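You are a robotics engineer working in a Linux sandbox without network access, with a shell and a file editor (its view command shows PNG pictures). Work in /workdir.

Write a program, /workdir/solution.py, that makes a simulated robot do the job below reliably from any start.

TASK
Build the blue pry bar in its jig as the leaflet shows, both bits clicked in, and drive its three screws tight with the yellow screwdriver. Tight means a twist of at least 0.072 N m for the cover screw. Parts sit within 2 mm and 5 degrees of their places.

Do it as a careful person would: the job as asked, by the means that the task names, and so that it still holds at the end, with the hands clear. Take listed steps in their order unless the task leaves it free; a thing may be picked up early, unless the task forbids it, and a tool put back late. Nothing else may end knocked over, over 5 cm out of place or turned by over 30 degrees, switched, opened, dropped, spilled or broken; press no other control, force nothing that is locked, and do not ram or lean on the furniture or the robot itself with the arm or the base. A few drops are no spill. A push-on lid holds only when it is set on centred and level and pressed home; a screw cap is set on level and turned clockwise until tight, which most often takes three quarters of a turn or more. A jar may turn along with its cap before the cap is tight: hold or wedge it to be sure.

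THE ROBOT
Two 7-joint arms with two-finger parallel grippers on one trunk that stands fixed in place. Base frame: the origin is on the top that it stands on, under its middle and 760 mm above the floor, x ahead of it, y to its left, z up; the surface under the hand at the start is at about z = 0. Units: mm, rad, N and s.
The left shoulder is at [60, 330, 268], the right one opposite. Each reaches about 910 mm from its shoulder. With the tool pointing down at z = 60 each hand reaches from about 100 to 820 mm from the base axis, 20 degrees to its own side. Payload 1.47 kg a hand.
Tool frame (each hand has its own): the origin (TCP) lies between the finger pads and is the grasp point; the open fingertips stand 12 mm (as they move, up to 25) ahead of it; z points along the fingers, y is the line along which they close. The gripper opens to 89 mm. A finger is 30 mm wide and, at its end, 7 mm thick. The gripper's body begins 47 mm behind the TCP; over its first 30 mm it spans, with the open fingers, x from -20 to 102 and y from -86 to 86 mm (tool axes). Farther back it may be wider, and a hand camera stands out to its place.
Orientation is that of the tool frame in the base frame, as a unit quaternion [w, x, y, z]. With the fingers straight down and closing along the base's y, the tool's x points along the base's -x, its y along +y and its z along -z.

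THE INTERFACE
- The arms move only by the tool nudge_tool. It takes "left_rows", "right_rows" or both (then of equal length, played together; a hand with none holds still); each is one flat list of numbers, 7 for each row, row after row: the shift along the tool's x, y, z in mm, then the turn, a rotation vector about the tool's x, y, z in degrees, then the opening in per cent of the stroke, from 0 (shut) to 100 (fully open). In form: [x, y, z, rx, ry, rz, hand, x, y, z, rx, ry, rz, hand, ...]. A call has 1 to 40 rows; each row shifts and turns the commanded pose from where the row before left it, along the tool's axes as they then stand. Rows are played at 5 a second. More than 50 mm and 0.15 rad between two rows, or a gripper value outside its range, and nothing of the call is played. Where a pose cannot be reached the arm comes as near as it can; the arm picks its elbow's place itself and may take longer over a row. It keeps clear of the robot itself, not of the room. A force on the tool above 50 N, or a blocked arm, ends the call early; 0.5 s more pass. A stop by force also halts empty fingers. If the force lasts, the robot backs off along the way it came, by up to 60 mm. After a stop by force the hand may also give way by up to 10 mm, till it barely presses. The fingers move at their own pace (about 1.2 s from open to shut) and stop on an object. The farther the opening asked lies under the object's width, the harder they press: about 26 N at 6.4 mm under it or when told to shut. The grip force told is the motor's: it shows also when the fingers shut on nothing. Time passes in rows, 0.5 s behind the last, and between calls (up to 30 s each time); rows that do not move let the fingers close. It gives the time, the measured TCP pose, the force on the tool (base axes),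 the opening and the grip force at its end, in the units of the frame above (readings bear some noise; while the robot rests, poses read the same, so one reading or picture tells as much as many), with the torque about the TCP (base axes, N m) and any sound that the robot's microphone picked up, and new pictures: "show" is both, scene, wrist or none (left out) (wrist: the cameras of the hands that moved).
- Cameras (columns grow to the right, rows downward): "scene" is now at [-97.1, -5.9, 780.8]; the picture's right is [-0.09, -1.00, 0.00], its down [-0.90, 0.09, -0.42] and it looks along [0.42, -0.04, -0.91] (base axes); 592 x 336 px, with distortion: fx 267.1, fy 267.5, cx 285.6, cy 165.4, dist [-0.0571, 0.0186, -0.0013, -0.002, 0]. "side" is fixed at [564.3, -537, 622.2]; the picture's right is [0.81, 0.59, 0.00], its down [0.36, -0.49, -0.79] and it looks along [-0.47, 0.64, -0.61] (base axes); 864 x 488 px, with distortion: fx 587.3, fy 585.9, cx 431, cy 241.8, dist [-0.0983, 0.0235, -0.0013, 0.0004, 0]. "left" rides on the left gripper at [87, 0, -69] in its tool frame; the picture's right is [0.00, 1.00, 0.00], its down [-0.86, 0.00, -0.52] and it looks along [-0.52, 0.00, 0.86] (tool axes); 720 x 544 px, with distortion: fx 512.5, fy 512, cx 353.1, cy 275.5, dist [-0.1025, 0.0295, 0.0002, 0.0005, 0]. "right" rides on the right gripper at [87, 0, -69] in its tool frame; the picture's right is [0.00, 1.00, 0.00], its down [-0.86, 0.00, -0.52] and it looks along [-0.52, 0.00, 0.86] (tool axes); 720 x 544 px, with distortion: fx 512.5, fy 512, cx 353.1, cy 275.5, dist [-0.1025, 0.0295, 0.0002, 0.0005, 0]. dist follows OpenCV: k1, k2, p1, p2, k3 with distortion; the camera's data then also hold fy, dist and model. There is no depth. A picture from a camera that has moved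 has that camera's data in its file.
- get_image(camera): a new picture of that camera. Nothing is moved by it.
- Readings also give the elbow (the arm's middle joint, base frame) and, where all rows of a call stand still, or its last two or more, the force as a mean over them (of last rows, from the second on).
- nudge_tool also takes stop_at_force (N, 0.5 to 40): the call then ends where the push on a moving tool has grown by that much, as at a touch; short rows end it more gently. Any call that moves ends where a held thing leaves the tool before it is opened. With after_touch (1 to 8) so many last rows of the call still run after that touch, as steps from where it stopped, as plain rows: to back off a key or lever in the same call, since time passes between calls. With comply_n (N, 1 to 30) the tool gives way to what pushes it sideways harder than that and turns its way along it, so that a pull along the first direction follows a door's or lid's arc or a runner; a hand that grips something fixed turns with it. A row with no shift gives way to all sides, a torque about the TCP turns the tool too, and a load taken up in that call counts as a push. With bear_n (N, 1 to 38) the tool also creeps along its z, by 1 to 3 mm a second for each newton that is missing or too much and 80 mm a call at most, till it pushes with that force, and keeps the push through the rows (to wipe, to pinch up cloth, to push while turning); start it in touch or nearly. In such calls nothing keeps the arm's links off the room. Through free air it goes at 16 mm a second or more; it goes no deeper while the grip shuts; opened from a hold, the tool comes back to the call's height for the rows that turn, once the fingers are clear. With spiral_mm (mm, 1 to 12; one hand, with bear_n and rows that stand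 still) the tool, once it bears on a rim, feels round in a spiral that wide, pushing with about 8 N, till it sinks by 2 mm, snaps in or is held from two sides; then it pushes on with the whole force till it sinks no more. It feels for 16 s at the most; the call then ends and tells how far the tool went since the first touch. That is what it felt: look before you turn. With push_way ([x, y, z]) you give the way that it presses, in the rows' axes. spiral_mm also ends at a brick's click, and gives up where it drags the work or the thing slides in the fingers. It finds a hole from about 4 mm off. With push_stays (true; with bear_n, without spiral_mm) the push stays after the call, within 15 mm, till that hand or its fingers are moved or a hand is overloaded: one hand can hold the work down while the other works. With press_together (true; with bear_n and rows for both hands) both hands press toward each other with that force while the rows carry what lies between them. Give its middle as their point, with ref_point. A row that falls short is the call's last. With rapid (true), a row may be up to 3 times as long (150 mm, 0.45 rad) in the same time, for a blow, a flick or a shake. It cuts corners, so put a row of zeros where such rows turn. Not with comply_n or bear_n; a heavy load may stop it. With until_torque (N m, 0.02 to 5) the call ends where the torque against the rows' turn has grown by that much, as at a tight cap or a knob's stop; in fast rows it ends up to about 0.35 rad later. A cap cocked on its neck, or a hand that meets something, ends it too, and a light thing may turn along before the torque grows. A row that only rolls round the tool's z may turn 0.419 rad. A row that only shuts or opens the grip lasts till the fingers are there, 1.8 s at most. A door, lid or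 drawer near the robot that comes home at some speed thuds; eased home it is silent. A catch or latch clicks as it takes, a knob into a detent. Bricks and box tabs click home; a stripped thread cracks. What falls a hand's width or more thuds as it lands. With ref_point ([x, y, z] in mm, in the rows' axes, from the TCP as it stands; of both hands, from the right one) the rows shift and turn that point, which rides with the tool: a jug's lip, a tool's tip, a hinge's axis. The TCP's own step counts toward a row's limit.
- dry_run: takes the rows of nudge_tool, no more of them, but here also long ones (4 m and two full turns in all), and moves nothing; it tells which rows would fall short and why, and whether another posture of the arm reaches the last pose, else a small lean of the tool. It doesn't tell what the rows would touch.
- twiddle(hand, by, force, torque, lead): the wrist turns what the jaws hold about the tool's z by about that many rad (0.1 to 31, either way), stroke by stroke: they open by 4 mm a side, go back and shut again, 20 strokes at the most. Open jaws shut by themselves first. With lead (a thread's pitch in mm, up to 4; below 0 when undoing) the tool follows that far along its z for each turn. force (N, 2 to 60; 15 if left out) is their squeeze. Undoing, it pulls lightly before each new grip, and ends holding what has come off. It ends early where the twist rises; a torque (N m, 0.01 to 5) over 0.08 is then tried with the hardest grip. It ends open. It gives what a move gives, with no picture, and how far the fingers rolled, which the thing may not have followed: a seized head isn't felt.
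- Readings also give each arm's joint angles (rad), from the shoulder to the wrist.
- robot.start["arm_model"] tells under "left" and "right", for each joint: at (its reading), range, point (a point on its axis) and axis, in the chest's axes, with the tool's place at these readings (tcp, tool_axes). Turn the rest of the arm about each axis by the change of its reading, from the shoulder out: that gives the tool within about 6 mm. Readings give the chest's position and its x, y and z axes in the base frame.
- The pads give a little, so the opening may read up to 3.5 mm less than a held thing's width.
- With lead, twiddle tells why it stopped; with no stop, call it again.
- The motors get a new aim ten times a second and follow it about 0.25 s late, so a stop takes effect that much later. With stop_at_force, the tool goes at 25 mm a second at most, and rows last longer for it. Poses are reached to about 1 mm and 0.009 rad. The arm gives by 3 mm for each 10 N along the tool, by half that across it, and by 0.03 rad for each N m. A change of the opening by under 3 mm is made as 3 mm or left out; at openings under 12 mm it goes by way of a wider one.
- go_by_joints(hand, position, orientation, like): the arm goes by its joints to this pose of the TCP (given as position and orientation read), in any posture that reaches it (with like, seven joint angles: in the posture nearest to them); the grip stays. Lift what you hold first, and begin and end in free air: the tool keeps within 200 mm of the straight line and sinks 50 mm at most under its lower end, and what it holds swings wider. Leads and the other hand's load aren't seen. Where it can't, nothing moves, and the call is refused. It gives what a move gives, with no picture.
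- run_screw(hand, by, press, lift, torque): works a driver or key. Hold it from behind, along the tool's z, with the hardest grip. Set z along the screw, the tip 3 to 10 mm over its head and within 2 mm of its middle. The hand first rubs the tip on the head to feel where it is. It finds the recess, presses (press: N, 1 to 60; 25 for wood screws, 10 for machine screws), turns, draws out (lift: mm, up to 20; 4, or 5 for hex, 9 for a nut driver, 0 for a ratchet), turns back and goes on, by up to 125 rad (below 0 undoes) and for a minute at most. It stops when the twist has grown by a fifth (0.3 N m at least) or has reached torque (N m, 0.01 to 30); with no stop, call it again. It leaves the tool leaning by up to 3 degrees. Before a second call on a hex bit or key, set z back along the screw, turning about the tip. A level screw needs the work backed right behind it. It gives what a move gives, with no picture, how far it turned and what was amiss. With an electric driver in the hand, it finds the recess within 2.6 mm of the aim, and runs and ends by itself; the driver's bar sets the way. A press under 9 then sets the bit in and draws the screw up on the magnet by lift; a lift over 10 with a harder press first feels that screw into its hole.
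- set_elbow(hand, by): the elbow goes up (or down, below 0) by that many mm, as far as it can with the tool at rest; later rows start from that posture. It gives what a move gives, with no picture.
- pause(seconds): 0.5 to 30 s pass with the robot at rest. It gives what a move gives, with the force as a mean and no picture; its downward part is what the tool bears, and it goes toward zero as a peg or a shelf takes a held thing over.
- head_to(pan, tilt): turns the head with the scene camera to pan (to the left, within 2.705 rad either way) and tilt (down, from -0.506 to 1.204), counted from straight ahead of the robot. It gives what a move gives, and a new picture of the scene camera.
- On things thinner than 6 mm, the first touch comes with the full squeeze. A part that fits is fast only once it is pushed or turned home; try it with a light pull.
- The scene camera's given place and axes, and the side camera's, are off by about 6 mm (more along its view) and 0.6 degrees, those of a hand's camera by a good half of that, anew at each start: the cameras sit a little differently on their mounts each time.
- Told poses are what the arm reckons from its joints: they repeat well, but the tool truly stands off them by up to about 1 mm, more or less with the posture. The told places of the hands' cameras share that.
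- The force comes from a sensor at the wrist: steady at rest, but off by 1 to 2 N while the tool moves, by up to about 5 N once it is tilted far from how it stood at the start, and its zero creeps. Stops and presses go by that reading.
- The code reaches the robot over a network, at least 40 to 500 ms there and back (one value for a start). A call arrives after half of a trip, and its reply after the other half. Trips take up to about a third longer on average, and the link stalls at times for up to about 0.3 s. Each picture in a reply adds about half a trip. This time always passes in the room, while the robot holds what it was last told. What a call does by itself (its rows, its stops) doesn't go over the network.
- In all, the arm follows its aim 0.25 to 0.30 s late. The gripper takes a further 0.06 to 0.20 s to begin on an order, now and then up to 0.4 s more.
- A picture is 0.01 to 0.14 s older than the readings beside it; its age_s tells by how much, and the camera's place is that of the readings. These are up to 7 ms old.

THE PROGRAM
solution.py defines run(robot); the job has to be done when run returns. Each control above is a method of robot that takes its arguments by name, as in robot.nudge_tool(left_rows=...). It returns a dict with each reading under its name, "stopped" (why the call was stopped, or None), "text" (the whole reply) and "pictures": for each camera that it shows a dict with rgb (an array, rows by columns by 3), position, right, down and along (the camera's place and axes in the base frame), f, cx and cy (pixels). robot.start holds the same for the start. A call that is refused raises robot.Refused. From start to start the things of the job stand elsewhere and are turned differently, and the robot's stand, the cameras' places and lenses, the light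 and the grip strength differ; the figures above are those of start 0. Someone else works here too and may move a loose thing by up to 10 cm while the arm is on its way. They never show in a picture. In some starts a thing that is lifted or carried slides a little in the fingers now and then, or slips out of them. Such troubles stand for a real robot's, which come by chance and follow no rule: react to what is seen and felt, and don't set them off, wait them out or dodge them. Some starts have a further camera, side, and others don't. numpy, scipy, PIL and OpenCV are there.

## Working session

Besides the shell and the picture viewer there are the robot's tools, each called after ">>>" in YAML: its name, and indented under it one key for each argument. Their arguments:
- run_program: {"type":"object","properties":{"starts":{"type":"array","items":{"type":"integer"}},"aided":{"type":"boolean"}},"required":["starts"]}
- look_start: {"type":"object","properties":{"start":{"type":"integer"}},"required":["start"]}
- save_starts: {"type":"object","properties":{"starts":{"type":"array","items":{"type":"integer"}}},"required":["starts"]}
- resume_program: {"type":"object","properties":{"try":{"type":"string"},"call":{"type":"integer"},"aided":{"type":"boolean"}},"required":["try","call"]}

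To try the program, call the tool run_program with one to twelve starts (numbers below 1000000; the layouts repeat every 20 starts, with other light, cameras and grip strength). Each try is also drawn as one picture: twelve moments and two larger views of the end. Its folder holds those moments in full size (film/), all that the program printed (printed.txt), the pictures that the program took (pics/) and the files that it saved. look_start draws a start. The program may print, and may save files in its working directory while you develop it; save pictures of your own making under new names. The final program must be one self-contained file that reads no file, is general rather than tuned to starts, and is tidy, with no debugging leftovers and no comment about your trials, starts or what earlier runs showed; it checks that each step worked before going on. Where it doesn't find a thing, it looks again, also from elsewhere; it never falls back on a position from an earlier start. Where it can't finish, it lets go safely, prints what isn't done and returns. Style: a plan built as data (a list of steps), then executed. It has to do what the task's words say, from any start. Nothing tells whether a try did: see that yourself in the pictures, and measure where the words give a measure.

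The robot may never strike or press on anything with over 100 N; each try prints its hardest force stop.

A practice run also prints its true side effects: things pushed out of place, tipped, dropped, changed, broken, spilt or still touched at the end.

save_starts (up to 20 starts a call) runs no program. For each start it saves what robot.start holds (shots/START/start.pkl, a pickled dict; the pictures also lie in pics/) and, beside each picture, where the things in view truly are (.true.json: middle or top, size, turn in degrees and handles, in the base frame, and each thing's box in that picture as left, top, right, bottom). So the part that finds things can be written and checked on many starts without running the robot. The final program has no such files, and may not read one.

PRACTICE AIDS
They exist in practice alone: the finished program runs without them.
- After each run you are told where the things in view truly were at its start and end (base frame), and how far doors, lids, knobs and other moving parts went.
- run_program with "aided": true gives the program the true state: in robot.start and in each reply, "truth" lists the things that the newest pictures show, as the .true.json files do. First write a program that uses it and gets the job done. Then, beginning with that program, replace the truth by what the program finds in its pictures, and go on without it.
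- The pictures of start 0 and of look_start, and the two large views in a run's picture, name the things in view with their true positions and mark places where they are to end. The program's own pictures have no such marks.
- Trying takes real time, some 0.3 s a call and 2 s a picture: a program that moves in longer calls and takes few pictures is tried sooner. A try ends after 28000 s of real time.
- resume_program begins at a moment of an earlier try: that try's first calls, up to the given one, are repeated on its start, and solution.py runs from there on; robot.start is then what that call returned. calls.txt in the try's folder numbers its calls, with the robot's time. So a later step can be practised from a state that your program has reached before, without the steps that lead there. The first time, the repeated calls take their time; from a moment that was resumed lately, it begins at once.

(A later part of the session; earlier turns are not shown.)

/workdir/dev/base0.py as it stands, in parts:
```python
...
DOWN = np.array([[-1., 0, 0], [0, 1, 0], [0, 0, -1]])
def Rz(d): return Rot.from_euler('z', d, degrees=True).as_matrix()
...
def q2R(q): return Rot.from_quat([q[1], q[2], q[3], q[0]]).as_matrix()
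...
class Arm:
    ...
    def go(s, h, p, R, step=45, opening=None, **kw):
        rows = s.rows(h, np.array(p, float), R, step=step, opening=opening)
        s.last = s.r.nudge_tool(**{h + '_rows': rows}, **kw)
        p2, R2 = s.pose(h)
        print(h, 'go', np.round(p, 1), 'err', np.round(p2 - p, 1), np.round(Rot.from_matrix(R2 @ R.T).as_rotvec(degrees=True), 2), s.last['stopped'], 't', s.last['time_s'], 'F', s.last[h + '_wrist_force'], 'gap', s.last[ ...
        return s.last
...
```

```bash
cd /workdir; cat $(ls -d runs/* | tail -1)/printed.txt | cut -c1-900
```

```text
['Refused', '_answer', '_n', 'start']
[200, -250, 25] 0 {'stopped': None, 'text': 'right hand would fall short: row 9 (row 9: joint 4 at its end (1 is at the shoulder); short by 20.0 mm and 0.0 rad; another posture of the arm reaches the last pose)', 'right hand would fall short': 'row 9 (row 9: joint 4 at its end (1 is at the shoulder); short by 20.0 mm and 0.0 rad; another posture of the arm reaches the last pose)'}
[200, -250, 25] 90 {'stopped': None, 'text': 'right hand would fall short: row 11, 12 (row 11: joint 2, 7 at its end (1 is at the shoulder); short by 12.0 mm and 0.052 rad; another posture of the arm reaches the last pose)', 'right hand would fall short': 'row 11, 12 (row 11: joint 2, 7 at its end (1 is at the shoulder); short by 12.0 mm and 0.052 rad; another posture of the arm reaches the last pose)'}
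[200, -250, 25] -90 {'stopped': None, 'text': "right hand would fall short: row 12 (row 12: the arm would meet the robot's body; short by 33.0 mm and 0.122 rad; another posture of the arm reaches the last pose)", 'right hand would fall short': "row 12 (row 12: the arm would meet the robot's body; short by 33.0 mm and 0.122 rad; another posture of the arm reaches the last pose)"}
[220, -200, 25] 90 {'stopped': None, 'text': 'right hand would fall short: row 12 (row 12: joint 7 at its end (1 is at the shoulder); short by 15.0 mm and 0.07 rad; another posture of the arm reaches the last pose)', 'right hand would fall short': 'row 12 (row 12: joint 7 at its end (1 is at the shoulder); short by 15.0 mm and 0.07 rad; another posture of the arm reaches the last pose)'}
[220, -200, 25] -90 {'stopped': None, 'text': 'every row is in reach', 'every row is in reach': ''}
[240, -170, 25] 90 {'stopped': None, 'text': 'every row is in reach', 'every row is in reach': ''}
[240, -170, 25] -90 {'stopped': None, 'text': 'every row is in reach', 'every row is in reach': ''}
[200, 250, 25] 90 {'stopped': None, 'text': 'right hand would fall short: row 12 (row 12: the arm would meet the other arm; short by 17.0 mm and 0.052 rad; no clear posture reaches the last pose from here; it does with the tool turned by [-0.192, 0.192, 0.0] rad about the base axes)', 'right hand would fall short': 'row 12 (row 12: the arm would meet the other arm; short by 17.0 mm and 0.052 rad; no clear posture reaches the last pose from here; it does with the tool turned by [-0.192, 0.192, 0.0] rad about the base axes)'}
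[200, 250, 25] -90 {'stopped': None, 'text': 'right hand would fall short: row 12 (row 12: the arm would meet the other arm; short by 17.0 mm and 0.052 rad; no clear posture reaches the last pose from here; it does with the tool turned by [0.0, 0.262, 0.0] rad about the base axes)', 'right hand would fall short': 'row 12 (row 12: the arm would meet the other arm; short by 17.0 mm and 0.052 rad; no clear posture reaches the last pose from here; it does with the tool turned by [0.0, 0.262, 0.0] rad about the base axes)'}
[130, 0, 25] 0 {'stopped': None, 'text': 'every row is in reach', 'every row is in reach': ''}
[130, 0, 25] 90 {'stopped': None, 'text': 'every row is in reach', 'every row is in reach': ''}
right go [ 250 -100  200] err [-0.4  0.3 -0.4] [ 0.   -0.23 -0.11] None t 6.5 F [-0.2, -0.1, -0.1] gap 88.9
right go [260 -10  70] err [-0.3 -0.8  0.3] [-0.23  0.11 -0.11] None t 8.2 F [0.4, 0.1, 0.3] gap 88.9
pause (10.1, [259.3, -10.6, 70.4], [0.0, 0.0, 1.0, 0.0], [0.1, -0.1, 0.0], 88.9, 0.1, None)
pause (12.0, [259.3, -10.6, 70.4], [0.0, 0.0, 1.0, 0.0], [-0.1, 0.0, 0.3], 88.9, 0.1, None)
dy 0 (13.2, [259.3, -10.6, 70.4], [0.0, 0.0, 1.0, 0.0], [-0.1, 0.0, 0.1], 88.9, 0.0, None)
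dy 0 (14.3, [259.3, -10.6, 70.4], [0.0, 0.0, 1.0, 0.0], [0.0, 0.0, -0.1], 88.9, 0.1, None)
dy 0.2 (15.5, [259.3, -10.6, 70.4], [0.0, 0.0, 1.0, 0.0], [0.1, 0.0, 0.0], 88.9, 0.1, None)
dy 0.2 (16.6, [259.4, -9.4, 70.3], [0.0, 0.0, 1.0, 0.0], [0.0, -0.1, 0.1], 88.9, 0.0, None)
dy 0.2 (17.8, [259.5, -9.5, 70.4], [0.0, 0.001, 1.0, 0.0], [-0.1, -0.1, -0.1], 88.9, 0.0, None)
dy 0.2 (18.9, [259.5, -9.5, 70.4], [0.0, 0.001, 1.0, 0.0], [-0.1, -0.2, 0.2], 88.9, 0.0, None)
dy -0.2 (20.1, [259.5, -9.5, 70.4], [0.0, 0.001, 1.0, 0.0], [0.1, 0.0, 0.1], 88.9, 0.1, None)
dy -0.2 (21.2, [259.5, -9.5, 70.4], [0.0, 0.001, 1.0, 0.0], [0.0, -0.2, 0.0], 88.9, 0.0, None)
dy -0.2 (22.4, [259.5, -9.5, 70.4], [0.0, 0.001, 1.0, 0.0], [0.0, 0.1, 0.0], 88.9, 0.0, None)
dy -0.2 (23.5, [259.6, -10.6, 70.6], [0.0, 0.001, 1.0, 0.0], [0.1, 0.0, 0.0], 88.9, 0.1, None)
dy 1 (24.6, [259.3, -9.6, 70.3], [0.0, 0.0, 1.0, 0.0], [0.2, -0.1, 0.0], 88.9, 0.1, None)
dy 1 (25.8, [259.5, -8.6, 70.5], [0.0, 0.0, 1.0, 0.0], [0.0, -0.1, 0.1], 88.9, 0.0, None)
dy -1 (26.9, [259.6, -9.5, 70.4], [0.0, 0.001, 1.0, 0.0], [0.1, 0.1, -0.1], 88.9, 0.0, None)
dy -1 (28.1, [259.5, -10.6, 70.4], [0.0, 0.001, 1.0, 0.0], [0.0, -0.1, -0.2], 88.9, 0.0, None)
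dy 0.5 (29.2, [259.7, -9.5, 70.1], [0.0, 0.0, 1.0, 0.0], [0.0, -0.1, -0.1], 88.9, 0.2, None)
dy 0 (30.4, [259.7, -9.5, 70.1], [0.0, 0.001, 1.0, 0.0], [0.0, 0.0, 0.0], 88.9, 0.1, None)
dxz 0.3 (31.6, [259.7, -9.5, 70.1], [0.0, 0.001, 1.0, 0.0], [0.1, -0.2, 0.0], 88.9, 0.1, None)
dxz 0.3 (32.7, [259.7, -9.5, 70.1], [0.0, 0.004, 1.0, 0.0], [0.0, 0.1, -0.1], 88.9, 0.1, None)
dxz 0.3 (33.9, [258.3, -9.5, 69.0], [0.0, 0.004, 1.0, 0.0], [0.1, 0.1, -0.2], 88.9, 0.1, None)
dxz -0.3 (35.0, [259.6, -9.7, 70.3], [0.0, 0.005, 1.0, 0.0], [-0.2, 0.2, -0.2], 88.9, 0.1, None)
dxz -0.3 (36.1, [259.4, -9.7, 70.2], [0.0, 0.001, 1.0, 0.0], [0.0, -0.1, -0.1], 88.9, 0.1, None)
dxz -0.3 (37.3, [259.4, -9.7, 70.2], [0.0, 0.001, 1.0, 0.0], [0.0, 0.0, -0.3], 88.9, 0.0, None)
right go [290 -30  45] err [ 0.3  0.5 -0.2] [0.11 0.46 0.23] None t 38.5 F [0.1, -0.3, -0.3] gap 88.9
right go [290 -30  32] err [-0.6 -1.2  0. ] [ 0.   -0.11  0.23] None t 39.6 F [0.2, -0.1, 0.0] gap 88.9
op 100 (41.8, [289.4, -31.1, 32.1], [0.001, -0.002, 1.0, 0.001], [0.1, -0.2, -0.1], 88.9, 0.0, None)
touch 100 (47.2, [290.6, -30.6, 12.5], [0.001, -0.002, 1.0, 0.0], [0.3, -0.1, 0.2], 88.9, 0.1, "stopped in row 23 (right hand): the force on the tool changed by as much as was asked; the commanded pose now lies on the row's line, as far along as the tool got")
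pause (48.6, [290.6, -30.6, 12.5], [0.001, -0.002, 1.0, 0.0], [0.3, 0.0, 0.1], 88.9, 0.0, None)
up 100 (49.8, [290.6, -30.6, 12.5], [0.001, -0.002, 1.0, 0.0], [0.1, -0.2, 0.2], 88.9, 0.0, None)
right go [290 -30  32] err [-0.9 -0.2  0.4] [ 0.11 -0.23 -0.11] None t 51.5 F [0.3, -0.3, -0.3] gap 44.9
op 50 (53.6, [289.1, -30.2, 32.4], [0.002, 0.001, 1.0, 0.001], [0.1, 0.0, -0.2], 44.9, 0.0, None)
touch 50 (56.6, [289.4, -30.1, 23.9], [0.002, 0.001, 1.0, 0.001], [0.3, -0.1, -0.1], 44.9, 0.0, "stopped in row 10 (right hand): the force on the tool changed by as much as was asked; the commanded pose now lies on the row's line, as far along as the tool got")
pause (58.1, [289.4, -30.1, 23.9], [0.002, 0.001, 1.0, 0.001], [0.3, -0.1, 0.0], 44.9, 0.1, None)
up 50 (59.2, [289.4, -30.1, 23.9], [0.002, 0.001, 1.0, 0.001], [0.1, -0.1, 0.0], 44.9, 0.1, None)
right go [290 -30  32] err [-0.2  0.6  0.4] [-0.23  0.23  0.  ] None t 60.9 F [0.3, -0.1, -0.3] gap 31.6
op 36 (63.0, [289.8, -29.5, 32.3], [-0.002, 0.0, 1.0, -0.002], [0.0, 0.0, -0.3], 31.6, 0.0, None)
touch 36 (65.8, [290.4, -30.4, 25.1], [-0.002, 0.0, 1.0, -0.002], [0.1, -0.2, -0.1], 31.6, 0.1, "stopped in row 9 (right hand): the force on the tool changed by as much as was asked; the commanded pose now lies on the row's line, as far along as the tool got")
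pause (67.3, [290.4, -30.3, 25.1], [-0.002, 0.0, 1.0, -0.002], [-0.1, -0.1, -0.1], 31.6, 0.1, None)
up 36 (68.5, [290.4, -30.3, 25.1], [-0.002, 0.0, 1.0, -0.002], [0.1, -0.1, -0.1], 31.6, 0.1, None)
right go [290 -30  32] err [0.  0.1 0.3] [ 0.11 -0.11  0.  ] None t 70.1 F [0.2, 0.0, -0.2] gap 21.4
op 25 (72.3, [289.9, -29.9, 32.3], [0.001, 0.0, 1.0, 0.001], [0.3, 0.0, -0.3], 21.4, 0.0, None)
touch 25 (75.0, [290.1, -29.4, 25.5], [0.001, 0.0, 1.0, 0.001], [0.2, 0.0, 0.1], 21.4, 0.1, "stopped in row 9 (right hand): the force on the tool changed by as much as was asked; the commanded pose now lies on the row's line, as far along as the tool got")
pause (76.5, [290.1, -29.4, 25.5], [0.001, 0.0, 1.0, 0.001], [0.0, -0.1, -0.2], 21.4, 0.2, None)
up 25 (77.6, [290.1, -29.4, 25.5], [0.001, 0.0, 1.0, 0.001], [0.1, -0.2, -0.2], 21.4, 0.2, None)
right go [290 -30  32] err [-0.1  0.3  0.5] [ 0.11 -0.11  0.  ] None t 79.3 F [-0.1, -0.1, -0.3] gap 12.9
op 14 (81.5, [289.9, -29.8, 32.4], [0.001, 0.0, 1.0, 0.001], [0.2, -0.1, -0.3], 12.9, 0.0, None)
touch 14 (84.3, [290.1, -30.0, 25.2], [0.001, 0.0, 1.0, 0.001], [0.1, 0.2, 0.2], 12.9, 0.0, "stopped in row 10 (right hand): the force on the tool changed by as much as was asked; the commanded pose now lies on the row's line, as far along as the tool got")
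pause (85.7, [290.0, -30.1, 25.2], [0.001, 0.0, 1.0, 0.001], [0.1, 0.1, 0.1], 12.9, 0.1, None)
up 14 (86.9, [290.0, -30.1, 25.2], [0.001, 0.0, 1.0, 0.001], [0.1, -0.1, 0.2], 12.9, 0.0, None)
right go [290 -30  32] err [-0.3  0.1  0.1] [ 0.11 -0.11  0.  ] None t 88.5 F [-0.1, 0.0, -0.2] gap 7.4
op 8 (90.7, [289.6, -29.9, 32.1], [0.001, 0.0, 1.0, 0.001], [-0.1, 0.1, -0.4], 7.4, 0.1, None)
touch 8 (93.5, [289.6, -29.8, 25.2], [0.001, 0.0, 1.0, 0.001], [0.1, 0.0, -0.1], 7.4, 0.1, "stopped in row 9 (right hand): the force on the tool changed by as much as was asked; the commanded pose now lies on the row's line, as far along as the tool got")
pause (94.9, [289.6, -29.8, 25.2], [0.001, 0.0, 1.0, 0.001], [0.0, 0.0, -0.1], 7.4, 0.0, None)
up 8 (96.0, [289.6, -29.8, 25.2], [0.001, 0.0, 1.0, 0.001], [0.2, 0.0, -0.4], 7.4, 0.1, None)
right go [290 -30  32] err [ 1.  -0.2  0.7] [-0.23  0.23 -0.11] None t 97.7 F [2.6, 0.0, -1.4] gap 0.0
op 0 (99.8, [291.0, -30.2, 32.7], [-0.002, 0.001, 1.0, -0.002], [2.5, 0.2, -1.1], 0.0, 21.1, None)
touch 0 (101.4, [291.3, -29.9, 31.5], [-0.002, 0.0, 1.0, -0.003], [0.9, -0.1, -0.6], 0.0, 21.2, "stopped in row 3 (right hand): the force on the tool changed by as much as was asked; the commanded pose now lies on the row's line, as far along as the tool got")
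pause (102.8, [291.2, -29.9, 31.7], [-0.002, 0.001, 1.0, -0.002], [2.6, -0.4, -0.9], 0.0, 21.0, None)
up 0 (104.0, [290.9, -30.0, 32.8], [-0.002, 0.001, 1.0, -0.002], [2.9, -0.5, -1.1], 0.0, 20.7, None)
time_s: 104.0
left_position: [405.7, 377.1, 329.0]
left_orientation: [-0.001, -0.001, 1.0, -0.001]
left_wrist_force: [-0.3, 0.0, -0.2]
left_wrist_torque: [-0.01, -0.03, 0.0]
left_finger_gap: 88.9
left_grip_force: 0.0
left_joint angles: [-0.799, -0.52, 0.508, 2.166, 0.246, 1.445, 2.761]
left_elbow: [4.9, 236.1, 544.9]
right_position: [290.9, -30.0, 32.8]
right_orientation: [-0.002, 0.001, 1.0, -0.002]
right_wrist_force: [2.9, -0.5, -1.1]
right_wrist_torque: [0.01, -0.03, 0.0]
right_finger_gap: 0.0
right_grip_force: 20.7
right_joint angles: [0.613, 0.113, 0.291, 2.578, -0.073, 0.461, -2.173]
right_elbow: [119.0, -270.2, 552.9]
right joints allow a turn about the tool's z of: [5.236, -0.873]
chest position: [-0.0, -0.0, 268.0]
chest axes: [[1.0, 0.0, 0.0], [0.0, 1.0, 0.0], [0.0, 0.0, 1.0]]
head pan, tilt: [-0.094, 1.133]
right go [290 -30 200] err [-1.4 -0.5 -0.9] [ 0.   -0.11  0.11] None t 105.7 F [-0.1, -0.1, -0.2] gap 0.0
right go [373.4 -20.  299.5] err [0.9 0.3 0.5] [-0.02  0.21  0.11] None t 107.3 F [-0.3, 0.3, -0.7] gap 0.0
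op 0 (110.0, [373.9, -19.6, 299.7], [0.189, -0.001, 0.982, 0.0], [-0.3, 0.5, -0.6], 0.0, 21.4, None)
op 8 (113.3, [373.9, -19.6, 299.7], [0.189, -0.001, 0.982, 0.0], [-0.4, 0.6, -0.5], 8.2, 0.0, None)
op 14 (116.2, [373.9, -19.7, 299.6], [0.189, -0.001, 0.982, 0.0], [-0.4, 0.3, -0.5], 12.1, 0.1, None)
op 25 (119.4, [373.9, -19.7, 299.6], [0.189, -0.001, 0.982, 0.0], [-0.3, 0.4, -0.4], 21.8, 0.1, None)
op 36 (122.7, [373.9, -19.7, 299.6], [0.189, -0.001, 0.982, 0.0], [-0.3, 0.6, -0.5], 32.0, 0.0, None)
op 50 (126.1, [373.9, -19.7, 299.5], [0.189, -0.001, 0.982, 0.0], [-0.4, 0.4, -0.5], 44.1, 0.0, None)
op 75 (129.5, [373.9, -19.6, 299.5], [0.189, -0.001, 0.982, 0.0], [-0.2, 0.6, -0.6], 66.7, 0.1, None)
op 100 (132.7, [373.7, -19.3, 299.3], [0.19, -0.001, 0.982, 0.0], [-0.3, 0.4, -0.5], 88.9, 0.0, None)
```

```bash
cd /workdir; cat dev/base0.py > solution.py; cat >> solution.py <<'EOF'

def run(robot):
    a = Arm(robot)
    h = 'right'
    log = []
    rng = np.random.default_rng(0)
    def do(rows, tag, **kw):
        a.last = robot.nudge_tool(right_rows=[float(x) for x in rows], **kw)
        log.append((tag, list(rows), a.last[h+'_position'], a.last[h+'_orientation'], a.last[h+'_joint angles'], a.last['time_s']))
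    a.go(h, [280, -50, 200], Rz(-30) @ DOWN)
    a.go(h, [280, -50, 100], Rz(-30) @ DOWN)
    do([0]*6+[100], 'zero')
    for d in [.1]*14 + [-.1]*14:
        do([d, 0, 0, 0, 0, 0, 100], 'x')
    for d in [1.3, 1.3, 1.3, -1.7, -1.7, -1.7, 2.4, 2.4, -3.6, 5.3, -5.0, 5.3, -5.0, 5.3, -5.0]:
        do([0, d, 0, 0, 0, 0, 100], 'y')
    for i in range(8):
        do([0, 4, 0, 0, 0, 0, 100, 0, -3.8, 0, 0, 0, 0, 100], 'yy')
    for i in range(8):
        do([0, 0, -4, 0, 0, 0, 100, 0, .2, 4, 0, 0, 0, 100], 'zy')
    for i in range(8):
        do([0, .2, 1, 0, 0, 0, 100], 'zy1')
    for i in range(6):
        do([0, 0, 0.4, 0, 0, 0, 100]*10, 'zslow')
    for i in range(10):
        do([0, 0, 0, 0, 0, .12, 100], 'rz')
    for i in range(6):
        do([0, 0, 0, 0, 0, 2.12, 100, 0, 0, 0, 0, 0, -2, 100], 'rz2')
    for i in range(6):
        do([0, 0, 0, .15, 0, 0, 100], 'rx')
    pickle.dump(log, open('log.pkl', 'wb'))
EOF
cat > dev/an1.py <<'EOF'
import pickle,sys,glob,numpy as np
sys.path.insert(0,'/workdir/dev')
from base0 import *
log=pickle.load(open(sorted(glob.glob('/workdir/runs/*'))[-1]+'/log.pkl','rb'))
R0=Rz(-30)@DOWN; p0=np.array(log[0][2]); c=np.zeros(6)
for tag,rows,p,q,j,t in log:
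    c+=np.array(rows).reshape(-1,7)[:,:6].sum(0)
    d=R0.T@(np.array(p)-p0); r=Rot.from_matrix(R0.T@q2R(q)).as_rotvec(degrees=True)
    print(tag,' '.join('%.1f'%x for x in c[[0,1,2,3,5]]),'|',' '.join('%.1f'%x for x in d),'|',' '.join('%.1f'%x for x in r))
EOF
```

```text
(no output)
```

>>> run_program:
  starts: [0]

```text
start 0: the program ran to its end; ended at 129 s after 98 calls; force stops 0; side effects: none; picture: runs/004_start0/film.png
truly, at the start (base frame, mm): pry bar jig middle [195.0, -109.0, 15.0], turned -118.0 degrees; pry bar back plate middle [249.0, 180.0, 24.0], turned 92.0 degrees; pry bar core middle [290.0, 176.0, 19.0], turned -88.0 degrees; pry bar cover plate middle [332.0, 183.0, 17.0], turned -88.0 degrees; pocket clip middle [204.0, 247.0, 19.0], turned -88.0 degrees; red banded bit middle [206.0, 193.0, 19.0], turned -88.0 degrees; green banded bit middle [207.0, 162.0, 19.0], turned -88.0 degrees; cover screw middle [201.0, 29.0, 8.0], turned -154.0 degrees; cover screw middle [209.0, 101.0, 18.0], turned -88.0 degrees; cover screw middle [210.0, 73.0, 18.0], turned -88.0 degrees; pry bar leaflet middle [475.0, 0.0, 133.0], turned -90.0 degrees; steel parts dish middle [360.0, 405.0, 21.0], turned -90.0 degrees; cross screwdriver middle [321.0, -167.0, 15.0], turned -97.0 degrees; kitchen scale tare button middle [392.0, 570.0, 19.0], slid to -0.0 (shut 0.0, open 2.0); tip-end screw middle [491.0, 588.0, 25.0], turned -88.0 degrees; vernier calliper middle [219.0, 452.0, 3.0], turned -90.0 degrees
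truly, at the end (base frame, mm): pry bar jig middle [195.0, -109.0, 15.0], turned -118.0 degrees; pry bar back plate middle [249.0, 180.0, 24.0], turned 92.0 degrees; pry bar core middle [290.0, 176.0, 19.0], turned -88.0 degrees; pry bar cover plate middle [332.0, 183.0, 17.0], turned -88.0 degrees; pocket clip middle [204.0, 247.0, 19.0], turned -88.0 degrees; red banded bit middle [206.0, 193.0, 19.0], turned -88.0 degrees; green banded bit middle [207.0, 162.0, 19.0], turned -88.0 degrees; cover screw middle [201.0, 29.0, 8.0], turned -154.0 degrees; cover screw middle [209.0, 101.0, 18.0], turned -88.0 degrees; cover screw middle [210.0, 73.0, 18.0], turned -88.0 degrees; cross screwdriver middle [321.0, -167.0, 15.0], turned -97.0 degrees; pry bar leaflet middle [475.0, 0.0, 133.0], turned -90.0 degrees; parts board middle [269.0, 175.0, 11.0], turned -88.0 degrees; steel parts dish middle [360.0, 405.0, 21.0], turned -90.0 degrees; wristwatch middle [610.0, -140.0, 5.0], turned -93.0 degrees; cross screwdriver middle [304.0, -385.0, 11.0], turned 3.0 degrees
truly, parts that move: kitchen scale tare button slides from 0 (shut) to 2 (open) mm: -0 at the start, -0 to -0 on the way, -0 at the end
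right go [280 -50 200] err [0.  0.2 0.1] [-0.11  0.03 -0.13] None t 1.6 F [0.0, 0.3, -0.2] gap 88.9
right go [280 -50 100] err [-0.6 -0.5 -0.9] [0.14 0.08 0.09] None t 3.1 F [0.0, -0.1, -0.4] gap 88.9
```

```bash
cd /workdir; python3 dev/an1.py
```

```text
zero 0.0 0.0 0.0 0.0 0.0 | 0.0 0.0 0.0 | -0.2 0.1 -0.1
x 0.1 0.0 0.0 0.0 0.0 | 0.0 0.0 0.0 | -0.2 0.1 -0.1
x 0.2 0.0 0.0 0.0 0.0 | 0.0 0.0 0.0 | -0.2 0.1 -0.1
x 0.3 0.0 0.0 0.0 0.0 | 0.6 0.9 0.0 | -0.2 0.1 -0.1
x 0.4 0.0 0.0 0.0 0.0 | 0.7 1.0 -0.1 | -0.2 0.1 -0.1
x 0.5 0.0 0.0 0.0 0.0 | 0.7 1.0 -0.1 | -0.2 0.1 -0.1
x 0.6 0.0 0.0 0.0 0.0 | 0.7 1.0 -0.1 | -0.2 0.1 -0.1
x 0.7 0.0 0.0 0.0 0.0 | 0.7 1.0 0.0 | -0.2 0.1 -0.1
x 0.8 0.0 0.0 0.0 0.0 | 0.7 1.0 -0.1 | -0.2 0.1 -0.1
x 0.9 0.0 0.0 0.0 0.0 | 0.7 1.0 -0.1 | -0.2 0.1 -0.1
x 1.0 0.0 0.0 0.0 0.0 | 0.7 1.0 -0.1 | -0.2 0.1 -0.1
x 1.1 0.0 0.0 0.0 0.0 | 0.7 1.0 -0.1 | -0.2 0.1 -0.1
x 1.2 0.0 0.0 0.0 0.0 | 0.7 1.0 -0.1 | -0.2 0.1 -0.1
x 1.3 0.0 0.0 0.0 0.0 | 0.7 1.0 -0.1 | -0.2 0.1 -0.1
x 1.4 0.0 0.0 0.0 0.0 | 1.6 0.4 -0.2 | -0.2 0.1 -0.1
x 1.3 0.0 0.0 0.0 0.0 | 1.5 0.4 -0.2 | -0.2 0.1 -0.1
x 1.2 0.0 0.0 0.0 0.0 | 1.6 0.5 -0.2 | -0.2 0.1 -0.1
x 1.1 0.0 0.0 0.0 0.0 | 1.5 0.4 -0.2 | -0.2 0.1 -0.1
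x 1.0 0.0 0.0 0.0 0.0 | 0.6 0.8 0.0 | -0.2 0.1 -0.1
x 0.9 0.0 0.0 0.0 0.0 | 0.6 0.8 0.0 | -0.2 0.1 -0.1
x 0.8 0.0 0.0 0.0 0.0 | 0.6 0.8 0.0 | -0.2 0.1 -0.1
x 0.7 0.0 0.0 0.0 0.0 | 0.6 0.9 0.0 | -0.2 0.1 -0.1
x 0.6 0.0 0.0 0.0 0.0 | 0.6 0.8 0.0 | -0.2 0.1 -0.1
x 0.5 0.0 0.0 0.0 0.0 | 0.6 0.8 0.0 | -0.2 0.1 -0.1
x 0.4 0.0 0.0 0.0 0.0 | 0.7 0.8 0.0 | -0.2 0.1 -0.1
x 0.3 0.0 0.0 0.0 0.0 | 0.6 0.9 0.0 | -0.2 0.1 -0.1
x 0.2 0.0 0.0 0.0 0.0 | 0.6 0.8 0.0 | -0.2 0.1 -0.1
x 0.1 0.0 0.0 0.0 0.0 | 0.6 0.8 0.0 | -0.2 0.1 -0.1
x 0.0 0.0 0.0 0.0 0.0 | 0.6 0.8 0.0 | -0.2 0.1 -0.1
y 0.0 1.3 0.0 0.0 0.0 | -0.0 2.0 0.2 | -0.2 0.1 -0.1
y 0.0 2.6 0.0 0.0 0.0 | -0.3 3.6 0.4 | -0.2 0.1 -0.1
y 0.0 3.9 0.0 0.0 0.0 | 0.2 4.5 0.3 | -0.2 0.1 -0.1
y 0.0 2.2 0.0 0.0 0.0 | -0.3 3.1 0.3 | -0.2 0.1 -0.1
y 0.0 0.5 0.0 0.0 0.0 | -0.2 1.2 0.3 | -0.3 -0.1 -0.1
y 0.0 -1.2 0.0 0.0 0.0 | 0.2 -0.6 -0.2 | -0.3 -0.1 -0.1
y 0.0 1.2 0.0 0.0 0.0 | 0.2 1.8 0.2 | -0.2 0.1 -0.1
y 0.0 3.6 0.0 0.0 0.0 | -0.1 4.4 0.1 | -0.2 0.1 -0.1
y 0.0 0.0 0.0 0.0 0.0 | -0.5 1.0 0.4 | -0.3 -0.1 -0.1
y 0.0 5.3 0.0 0.0 0.0 | -0.3 6.3 0.3 | -0.2 0.1 -0.1
y 0.0 0.3 0.0 0.0 0.0 | -0.2 1.3 -0.5 | -0.3 -0.1 -0.1
y 0.0 5.6 0.0 0.0 0.0 | -0.3 6.4 -0.3 | -0.2 0.1 -0.1
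y 0.0 0.6 0.0 0.0 0.0 | -0.5 1.4 0.1 | -0.3 -0.1 -0.1
y 0.0 5.9 0.0 0.0 0.0 | -0.3 6.7 0.0 | -0.2 0.1 -0.1
y 0.0 0.9 0.0 0.0 0.0 | 0.1 1.7 0.5 | -0.2 0.1 -0.1
yy 0.0 1.1 0.0 0.0 0.0 | -0.1 1.4 0.3 | -0.3 -0.1 -0.1
yy 0.0 1.3 0.0 0.0 0.0 | 0.2 2.0 0.3 | -0.2 0.1 -0.1
yy 0.0 1.5 0.0 0.0 0.0 | -0.0 2.3 0.1 | -0.2 0.1 -0.1
yy 0.0 1.7 0.0 0.0 0.0 | -0.3 2.6 -0.3 | -0.3 -0.1 -0.1
yy 0.0 1.9 0.0 0.0 0.0 | -0.3 2.3 -0.2 | -0.2 0.1 -0.1
yy 0.0 2.1 0.0 0.0 0.0 | 0.1 3.3 -0.4 | -0.2 0.1 -0.1
yy 0.0 2.3 0.0 0.0 0.0 | -0.1 3.1 -0.3 | -0.2 0.1 -0.1
yy 0.0 2.5 0.0 0.0 0.0 | -0.0 3.4 -0.1 | -0.2 0.1 -0.1
zy 0.0 2.7 0.0 0.0 0.0 | -0.0 3.1 -0.8 | -0.2 0.1 -0.1
zy 0.0 2.9 0.0 0.0 0.0 | -0.5 3.6 0.3 | -0.2 0.1 -0.1
zy 0.0 3.1 0.0 0.0 0.0 | -0.5 4.1 -0.1 | -0.2 0.1 -0.1
zy 0.0 3.3 0.0 0.0 0.0 | -0.5 4.0 -0.1 | -0.2 0.1 -0.1
zy 0.0 3.5 0.0 0.0 0.0 | -0.6 4.5 -0.7 | -0.2 0.1 -0.1
zy 0.0 3.7 0.0 0.0 0.0 | -0.6 4.5 -0.3 | -0.2 0.1 -0.1
zy 0.0 3.9 0.0 0.0 0.0 | -0.4 4.5 0.1 | -0.2 0.1 -0.1
zy 0.0 4.1 0.0 0.0 0.0 | -0.2 4.7 0.4 | -0.2 0.1 -0.1
zy1 0.0 4.3 1.0 0.0 0.0 | -0.2 4.9 0.2 | -0.2 0.1 -0.1
zy1 0.0 4.5 2.0 0.0 0.0 | -0.1 5.2 1.7 | -0.2 0.1 -0.1
zy1 0.0 4.7 3.0 0.0 0.0 | -0.3 5.5 2.9 | -0.2 0.1 -0.1
zy1 0.0 4.9 4.0 0.0 0.0 | -0.1 5.6 3.8 | -0.2 0.1 -0.1
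zy1 0.0 5.1 5.0 0.0 0.0 | -0.2 5.6 4.8 | -0.2 0.1 -0.1
zy1 0.0 5.3 6.0 0.0 0.0 | -0.1 5.6 6.1 | -0.2 0.1 -0.1
zy1 0.0 5.5 7.0 0.0 0.0 | -0.2 5.7 7.4 | -0.2 0.1 -0.1
zy1 0.0 5.7 8.0 0.0 0.0 | 0.2 6.6 8.2 | -0.2 0.1 -0.1
zslow 0.0 5.7 12.0 0.0 0.0 | 0.1 6.5 11.5 | -0.2 0.1 -0.1
zslow 0.0 5.7 16.0 0.0 0.0 | 0.3 6.2 15.9 | -0.2 0.1 -0.1
zslow 0.0 5.7 20.0 0.0 0.0 | -0.6 6.5 19.4 | -0.2 0.1 -0.1
zslow 0.0 5.7 24.0 0.0 0.0 | -0.4 6.3 23.7 | -0.2 0.1 -0.1
zslow 0.0 5.7 28.0 0.0 0.0 | -0.2 6.2 28.4 | -0.2 0.1 -0.1
zslow 0.0 5.7 32.0 0.0 0.0 | -0.3 6.1 31.4 | -0.2 0.1 -0.1
rz 0.0 5.7 32.0 0.0 0.1 | -0.3 6.1 31.4 | -0.2 0.1 -0.1
rz 0.0 5.7 32.0 0.0 0.2 | -0.3 6.1 31.4 | -0.2 0.1 -0.1
rz 0.0 5.7 32.0 0.0 0.4 | -0.3 6.1 31.4 | -0.2 0.1 -0.1
rz 0.0 5.7 32.0 0.0 0.5 | -0.3 6.1 31.4 | -0.2 0.1 0.4
rz 0.0 5.7 32.0 0.0 0.6 | -0.3 6.1 31.4 | -0.2 0.1 0.4
rz 0.0 5.7 32.0 0.0 0.7 | -0.3 6.1 31.4 | -0.2 0.1 0.4
rz 0.0 5.7 32.0 0.0 0.8 | -0.3 6.1 31.4 | -0.2 0.1 0.4
rz 0.0 5.7 32.0 0.0 1.0 | -0.3 6.1 31.5 | -0.2 0.1 0.9
rz 0.0 5.7 32.0 0.0 1.1 | -0.3 6.1 31.5 | -0.2 0.1 0.9
rz 0.0 5.7 32.0 0.0 1.2 | -0.3 6.1 31.5 | -0.2 0.1 0.9
rz2 0.0 5.7 32.0 0.0 1.3 | -0.3 6.1 31.5 | -0.3 -0.1 1.2
rz2 0.0 5.7 32.0 0.0 1.4 | -0.3 6.2 31.6 | -0.3 -0.1 1.2
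rz2 0.0 5.7 32.0 0.0 1.6 | -0.3 6.2 31.7 | -0.4 -0.0 1.3
rz2 0.0 5.7 32.0 0.0 1.7 | -0.3 6.2 31.8 | -0.4 -0.0 1.4
rz2 0.0 5.7 32.0 0.0 1.8 | -0.3 6.2 31.8 | -0.4 -0.0 1.4
rz2 0.0 5.7 32.0 0.0 1.9 | -0.3 6.1 31.9 | -0.3 -0.1 1.7
rx 0.0 5.7 32.0 0.1 1.9 | -0.3 6.1 31.9 | -0.3 -0.1 1.7
rx 0.0 5.7 32.0 0.3 1.9 | -0.3 6.2 31.9 | 0.2 -0.2 1.8
rx 0.0 5.7 32.0 0.4 1.9 | -0.3 6.2 31.9 | 0.2 -0.2 1.7
rx 0.0 5.7 32.0 0.6 1.9 | -0.3 6.2 31.9 | 0.4 0.1 1.7
rx 0.0 5.7 32.0 0.8 1.9 | -0.4 6.6 31.8 | 0.4 0.1 1.7
rx 0.0 5.7 32.0 0.9 1.9 | -0.4 6.8 31.7 | 0.8 0.0 1.7
```

```bash
cd /workdir
cat > dev/motion0.py <<'EOF'
import numpy as np, cv2, pickle
from scipy.spatial.transform import Rotation

FLIP = np.diag([1., -1., -1.])
SHOULDER = {'left': np.array([60., 330., 268.]), 'right': np.array([60., -330., 268.])}
def rot(axis, degrees): return Rotation.from_euler(axis, degrees, degrees=True).as_matrix()
def turn(v): return Rotation.from_rotvec(v).as_matrix()
def turn_of(R): return Rotation.from_matrix(R).as_rotvec()
def wrap(d): return (d + 180.) % 360. - 180.
def pose(p=(0, 0, 0), R=np.eye(3)):
    T = np.eye(4); T[:3, :3] = R; T[:3, 3] = p
    return T
def heading(R):
    x, y, z, w = Rotation.from_matrix(R @ FLIP).as_quat()
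    return wrap(np.degrees(2 * np.arctan2(z, w)))
def down(yaw, pitch=0): return rot('z', yaw) @ rot('y', -pitch) @ FLIP
CAM = np.array([87., 0, -69]); ALONG = np.array([-0.5176, 0, 0.8556])

class Hand:
    def __init__(s, robot, name):
        s.robot, s.name, s.opening = robot, name, 100.
        s.read(robot.start); s.aim = s.at.copy()
    def read(s, r):
        s.r = r
        w, x, y, z = r[s.name + '_orientation']
        s.at = pose(r[s.name + '_position'], Rotation.from_quat([x, y, z, w]).as_matrix())
        s.q = np.array(r[s.name + '_joint angles'])
    def azimuth(s, p):
        d = p - SHOULDER[s.name]
        return np.degrees(np.arctan2(d[1], d[0]))
    def path(s, A, B, step=45., tstep=8.):
        h0, h1 = heading(A[:3, :3]), heading(B[:3, :3])
        a0, a1 = s.azimuth(A[:3, 3]), s.azimuth(B[:3, 3])
        dh = (a1 + wrap(h1 - a1)) - (a0 + wrap(h0 - a0))
        S0, S1 = rot('z', -h0) @ A[:3, :3], rot('z', -h1) @ B[:3, :3]
        sw = turn_of(S1 @ S0.T)
        n = int(max(1, np.ceil(np.linalg.norm(B[:3, 3] - A[:3, 3]) / step), np.ceil(np.hypot(dh, np.degrees(np.linalg.norm(sw))) / tstep)))
        return [pose(A[:3, 3] + (B[:3, 3] - A[:3, 3]) * t, rot('z', h0 + dh * t) @ turn(sw * t) @ S0) for t in np.arange(1, n + 1) / n]
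    def rows(s, A, poses):
        out = []
        for B in poses:
            D = np.linalg.inv(A) @ B
            out += [*D[:3, 3], *np.degrees(turn_of(D[:3, :3])), s.opening]; A = B
        return [float(v) for v in out]
    def go(s, T, step=45., **kw):
        ps = s.path(s.aim, T, step)
        while ps:
            part, ps = ps[:40], ps[40:]
            s.read(s.robot.nudge_tool(**{s.name + '_rows': s.rows(s.aim, part)}, **kw)); s.aim = part[-1]
            e = s.at[:3, 3] - s.aim[:3, 3]; er = np.degrees(turn_of(s.at[:3, :3] @ s.aim[:3, :3].T))
            if s.r['stopped'] or np.linalg.norm(e) > 3 or np.linalg.norm(er) > 2:
                print('SHORT', s.name, np.round(s.aim[:3, 3]), np.round(e, 1), np.round(er, 1), s.r['stopped'], s.q, [l for l in s.r['text'].split('\n') if 'short' in l])
                s.aim = s.at.copy(); return False
        return True
    def grip(s, mm):
        s.opening = mm / .889
        s.read(s.robot.nudge_tool(**{s.name + '_rows': [0, 0, 0, 0, 0, 0, s.opening] * 2}))
    def view(s, target, dist, yaw, pitch, name):
        R = down(yaw, pitch)
        s.go(pose(np.array(target, float) - R @ (CAM + ALONG * dist), R))
        return s.snap(name)
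    def snap(s, name):
        r = s.robot.get_image(camera=s.name)
        pickle.dump(r, open(name + '.pkl', 'wb'))
        cv2.imwrite(name + '.png', r['pictures'][s.name]['rgb'][:, :, ::-1])
        return r
EOF
cat dev/motion0.py > solution.py; cat >> solution.py <<'EOF'

def run(robot):
    L, R = Hand(robot, 'left'), Hand(robot, 'right')
    L.go(pose([380, 400, 330], down(170)))
    R.go(pose([300, -150, 330], down(180)))
    R.go(pose([270, 40, 250], down(180)))
    i = 0
    for (t, d, yaw, pitch) in [([275,60,18],300,180,-28), ([275,60,18],200,180,-28), ([275,110,18],160,180,-28), ([275,10,18],160,180,-28),
                     ([315,100,18],130,180,-10), ([315,20,18],130,180,-10), ([215,120,18],130,180,-10), ([215,70,18],130,180,0), ([215,-5,18],130,180,0), ([254,70,18],170,180,20),
                     ([275,60,18],230,135,-10), ([275,60,18],230,90,-28), ([275,60,18],200,90,0), ([230,100,18],150,90,15), ([270,60,18],230,0,-28), ([230,60,18],230,0,0),([275,60,18],230,-60,-10), ([275,60,18],230,-90,-28), ([215,0,18],150,-90,15)]:
        R.view(t, d, yaw, pitch, 'tray%02d' % i); i += 1
    R.go(pose([300, -100, 250], down(0)))
    R.go(pose([300, -450, 330], down(0)))
    L.go(pose([280, 0, 300], down(170)))
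    i = 0
    for (t, d, yaw, pitch) in [([210,-197,20],300,180,-28), ([210,-197,20],200,180,-28), ([210,-150,20],150,180,0), ([210,-250,20],150,180,0), ([210,-197,20],200,180,25),
                     ([210,-197,20],230,-90,-28), ([210,-197,20],200,-90,0), ([210,-197,20],230,0,-28), ([210,-197,20],230,0,0), ([210,-197,20],230,60,0)]:
        L.view(t, d, yaw, pitch, 'jig%02d' % i); i += 1
    i = 0
    for (t, d, yaw, pitch) in [([336,-262,15],230,-90,-28), ([336,-262,15],230,-90,0), ([336,-262,15],230,180,-28), ([336,-262,15],200,180,0), ([336,-210,15],160,180,15), ([336,-340,15],150,180,0)]:
        L.view(t, d, yaw, pitch, 'drv%02d' % i); i += 1
    L.view([475, -100, 150], 260, 180, 22, 'fing89')
    for g in [60, 40, 30, 22, 12, 6, 0]:
        L.grip(g); L.snap('fing%02d' % g)
EOF
```

```text
(no output)
```

>>> run_program:
  starts: [5]

```text
start 5: the program ran to its end; ended at 111 s after 94 calls; force stops 0; side effects: none; picture: runs/005_start5/film.png
truly, at the start (base frame, mm): pry bar jig middle [210.0, -197.0, 15.0], turned -84.0 degrees; pry bar back plate middle [254.0, 70.0, 24.0], turned -90.0 degrees; pry bar core middle [296.0, 65.0, 19.0], turned -90.0 degrees; pry bar cover plate middle [338.0, 71.0, 17.0], turned -90.0 degrees; pocket clip middle [212.0, 139.0, 19.0], turned -90.0 degrees; red banded bit middle [212.0, 85.0, 19.0], turned -90.0 degrees; green banded bit middle [212.0, 54.0, 19.0], turned -90.0 degrees; cover screw middle [212.0, 21.0, 18.0], turned -90.0 degrees; cover screw middle [212.0, -7.0, 18.0], turned -90.0 degrees; cover screw middle [212.0, -35.0, 18.0], turned -90.0 degrees; steel parts dish middle [360.0, 305.0, 21.0], turned -90.0 degrees; parts board middle [275.0, 65.0, 11.0], turned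 -90.0 degrees; pry bar leaflet middle [475.0, -100.0, 133.0], turned -90.0 degrees; wallet middle [660.0, 70.0, 9.0], turned -83.0 degrees; cross screwdriver middle [336.0, -262.0, 15.0], turned -90.0 degrees; polishing cloth middle [630.0, 331.0, 1.0], its own corners [[524.0, 431.0, 1.0], [527.0, 237.0, 1.0], [724.0, 237.0, 2.0], [722.0, 432.0, 2.0]], 100% lying open
truly, at the end (base frame, mm): pry bar jig middle [210.0, -197.0, 15.0], turned -84.0 degrees; pry bar back plate middle [254.0, 70.0, 24.0], turned -90.0 degrees; pry bar core middle [296.0, 65.0, 19.0], turned -90.0 degrees; pry bar cover plate middle [338.0, 71.0, 17.0], turned -90.0 degrees; pocket clip middle [212.0, 139.0, 19.0], turned -90.0 degrees; red banded bit middle [212.0, 85.0, 19.0], turned -90.0 degrees; green banded bit middle [212.0, 54.0, 19.0], turned -90.0 degrees; cover screw middle [212.0, 21.0, 18.0], turned -90.0 degrees; cover screw middle [212.0, -7.0, 18.0], turned -90.0 degrees; cover screw middle [212.0, -35.0, 18.0], turned -90.0 degrees; pry bar leaflet middle [497.0, -111.0, 133.0], turned -95.0 degrees; cross screwdriver middle [336.0, -262.0, 15.0], turned -90.0 degrees; wristwatch middle [610.0, -240.0, 5.0], turned -93.0 degrees; cross screwdriver middle [304.0, -485.0, 11.0], turned 3.0 degrees; bunch of keys middle [630.0, -60.0, 3.0], turned -60.0 degrees; flat screwdriver middle [309.0, -535.0, 11.0], turned -2.0 degrees
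truly, parts that move: calliper slide slides from 0 (shut) to 100 (open) mm: -0 at the start, -0 to -0 on the way, -0 at the end; kitchen scale tare button slides from 0 (shut) to 2 (open) mm: -0 at the start, -0 to -0 on the way, -0 at the end
SHORT left [280.   0. 300.] [-0.6  0.5 -3. ] [ 0.1  0.2 -0.3] None [ 1.063 -0.279 -0.07   2.129 -0.019  1.295 -2.32 ] []
SHORT left [  62. -197.  154.] [40.4 35.4 25.8] [-0.   5.  -1.9] None [ 1.264  0.155  0.401  2.04  -0.539  1.049 -1.22 ] ['left hand out of reach, approached as far as the arm can: row 7 (row 7: the arm would meet the other arm; short by 19.0 mm and 0.035 rad)']
SHORT left [ 147. -197.  102.] [-10.    8.4  18.5] [-0.2  1.3 -0.3] None [ 1.339  0.337  0.271  1.981 -0.693  0.97  -1.108] ['left hand out of reach, approached as far as the arm can: row 3 (row 3: the arm would meet the other arm; short by 23.0 mm and 0.017 rad)']
SHORT left [ 210. -285.  118.] [ 2.5  9.9 -0.4] [-5.5  0.2 -9.8] None [ 1.375  1.206  0.033  0.447 -0.173  1.855 -0.365] ['left hand out of reach, approached as far as the arm can: row 13 (row 13: the arm is stretched; short by 4.0 mm and 0.07 rad)']
SHORT left [ 336. -350.  113.] [-42.2  71.   12.8] [-9.8 -5.2 57.4] None [ 1.147  1.203 -0.035  0.431  0.199  1.761  0.576] ['left hand out of reach, approached as far as the arm can: row 13 (row 13: the arm is stretched; short by 8.0 mm and 0.087 rad)']
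SHORT left [ 345. -340.   74.] [0.5 8.4 0.9] [-0.   0.9  0.5] None [ 1.096  1.339  0.353  0.363 -0.33   1.466 -1.916] ['left hand out of reach, approached as far as the arm can: row 3 (row 3: the arm is stretched; short by 7.0 mm and 0.017 rad)']
SHORT left [ 488. -100.  310.] [-25.7 -41.9 -42.1] [-0.1 -3.7  0. ] None [ 0.691  1.002  0.344  0.415 -0.038  1.953 -2.243] ['left hand out of reach, approached as far as the arm can: row 7 (row 7: the arm is stretched; short by 20.0 mm and 0.017 rad)']
```

```bash
cd /workdir; cat > dev/mont.py <<'EOF'
import sys
from PIL import Image, ImageDraw
import os
def mont(files,cols,scale,out='/tmp/a.png',rot=180):
    ims=[Image.open(f).convert('RGB').rotate(rot) for f in files]
    w,h=int(ims[0].size[0]*scale),int(ims[0].size[1]*scale)
    m=Image.new('RGB',(w*cols,h*((len(ims)+cols-1)//cols)))
    for i,(f,im) in enumerate(zip(files,ims)):
        im=im.resize((w,h),Image.LANCZOS); ImageDraw.Draw(im).text((4,h-14),os.path.basename(f)[:-4],fill=(0,255,0))
        m.paste(im,((i%cols)*w,(i//cols)*h))
    m.save(out)
if __name__=='__main__':
    mont(sys.argv[3:],int(sys.argv[1]),float(sys.argv[2]))
EOF
python3 dev/mont.py 5 0.5 runs/005_start5/tray*.png runs/005_start5/fing{89,30,22,06,00}.png
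```

```text
(no output)
```

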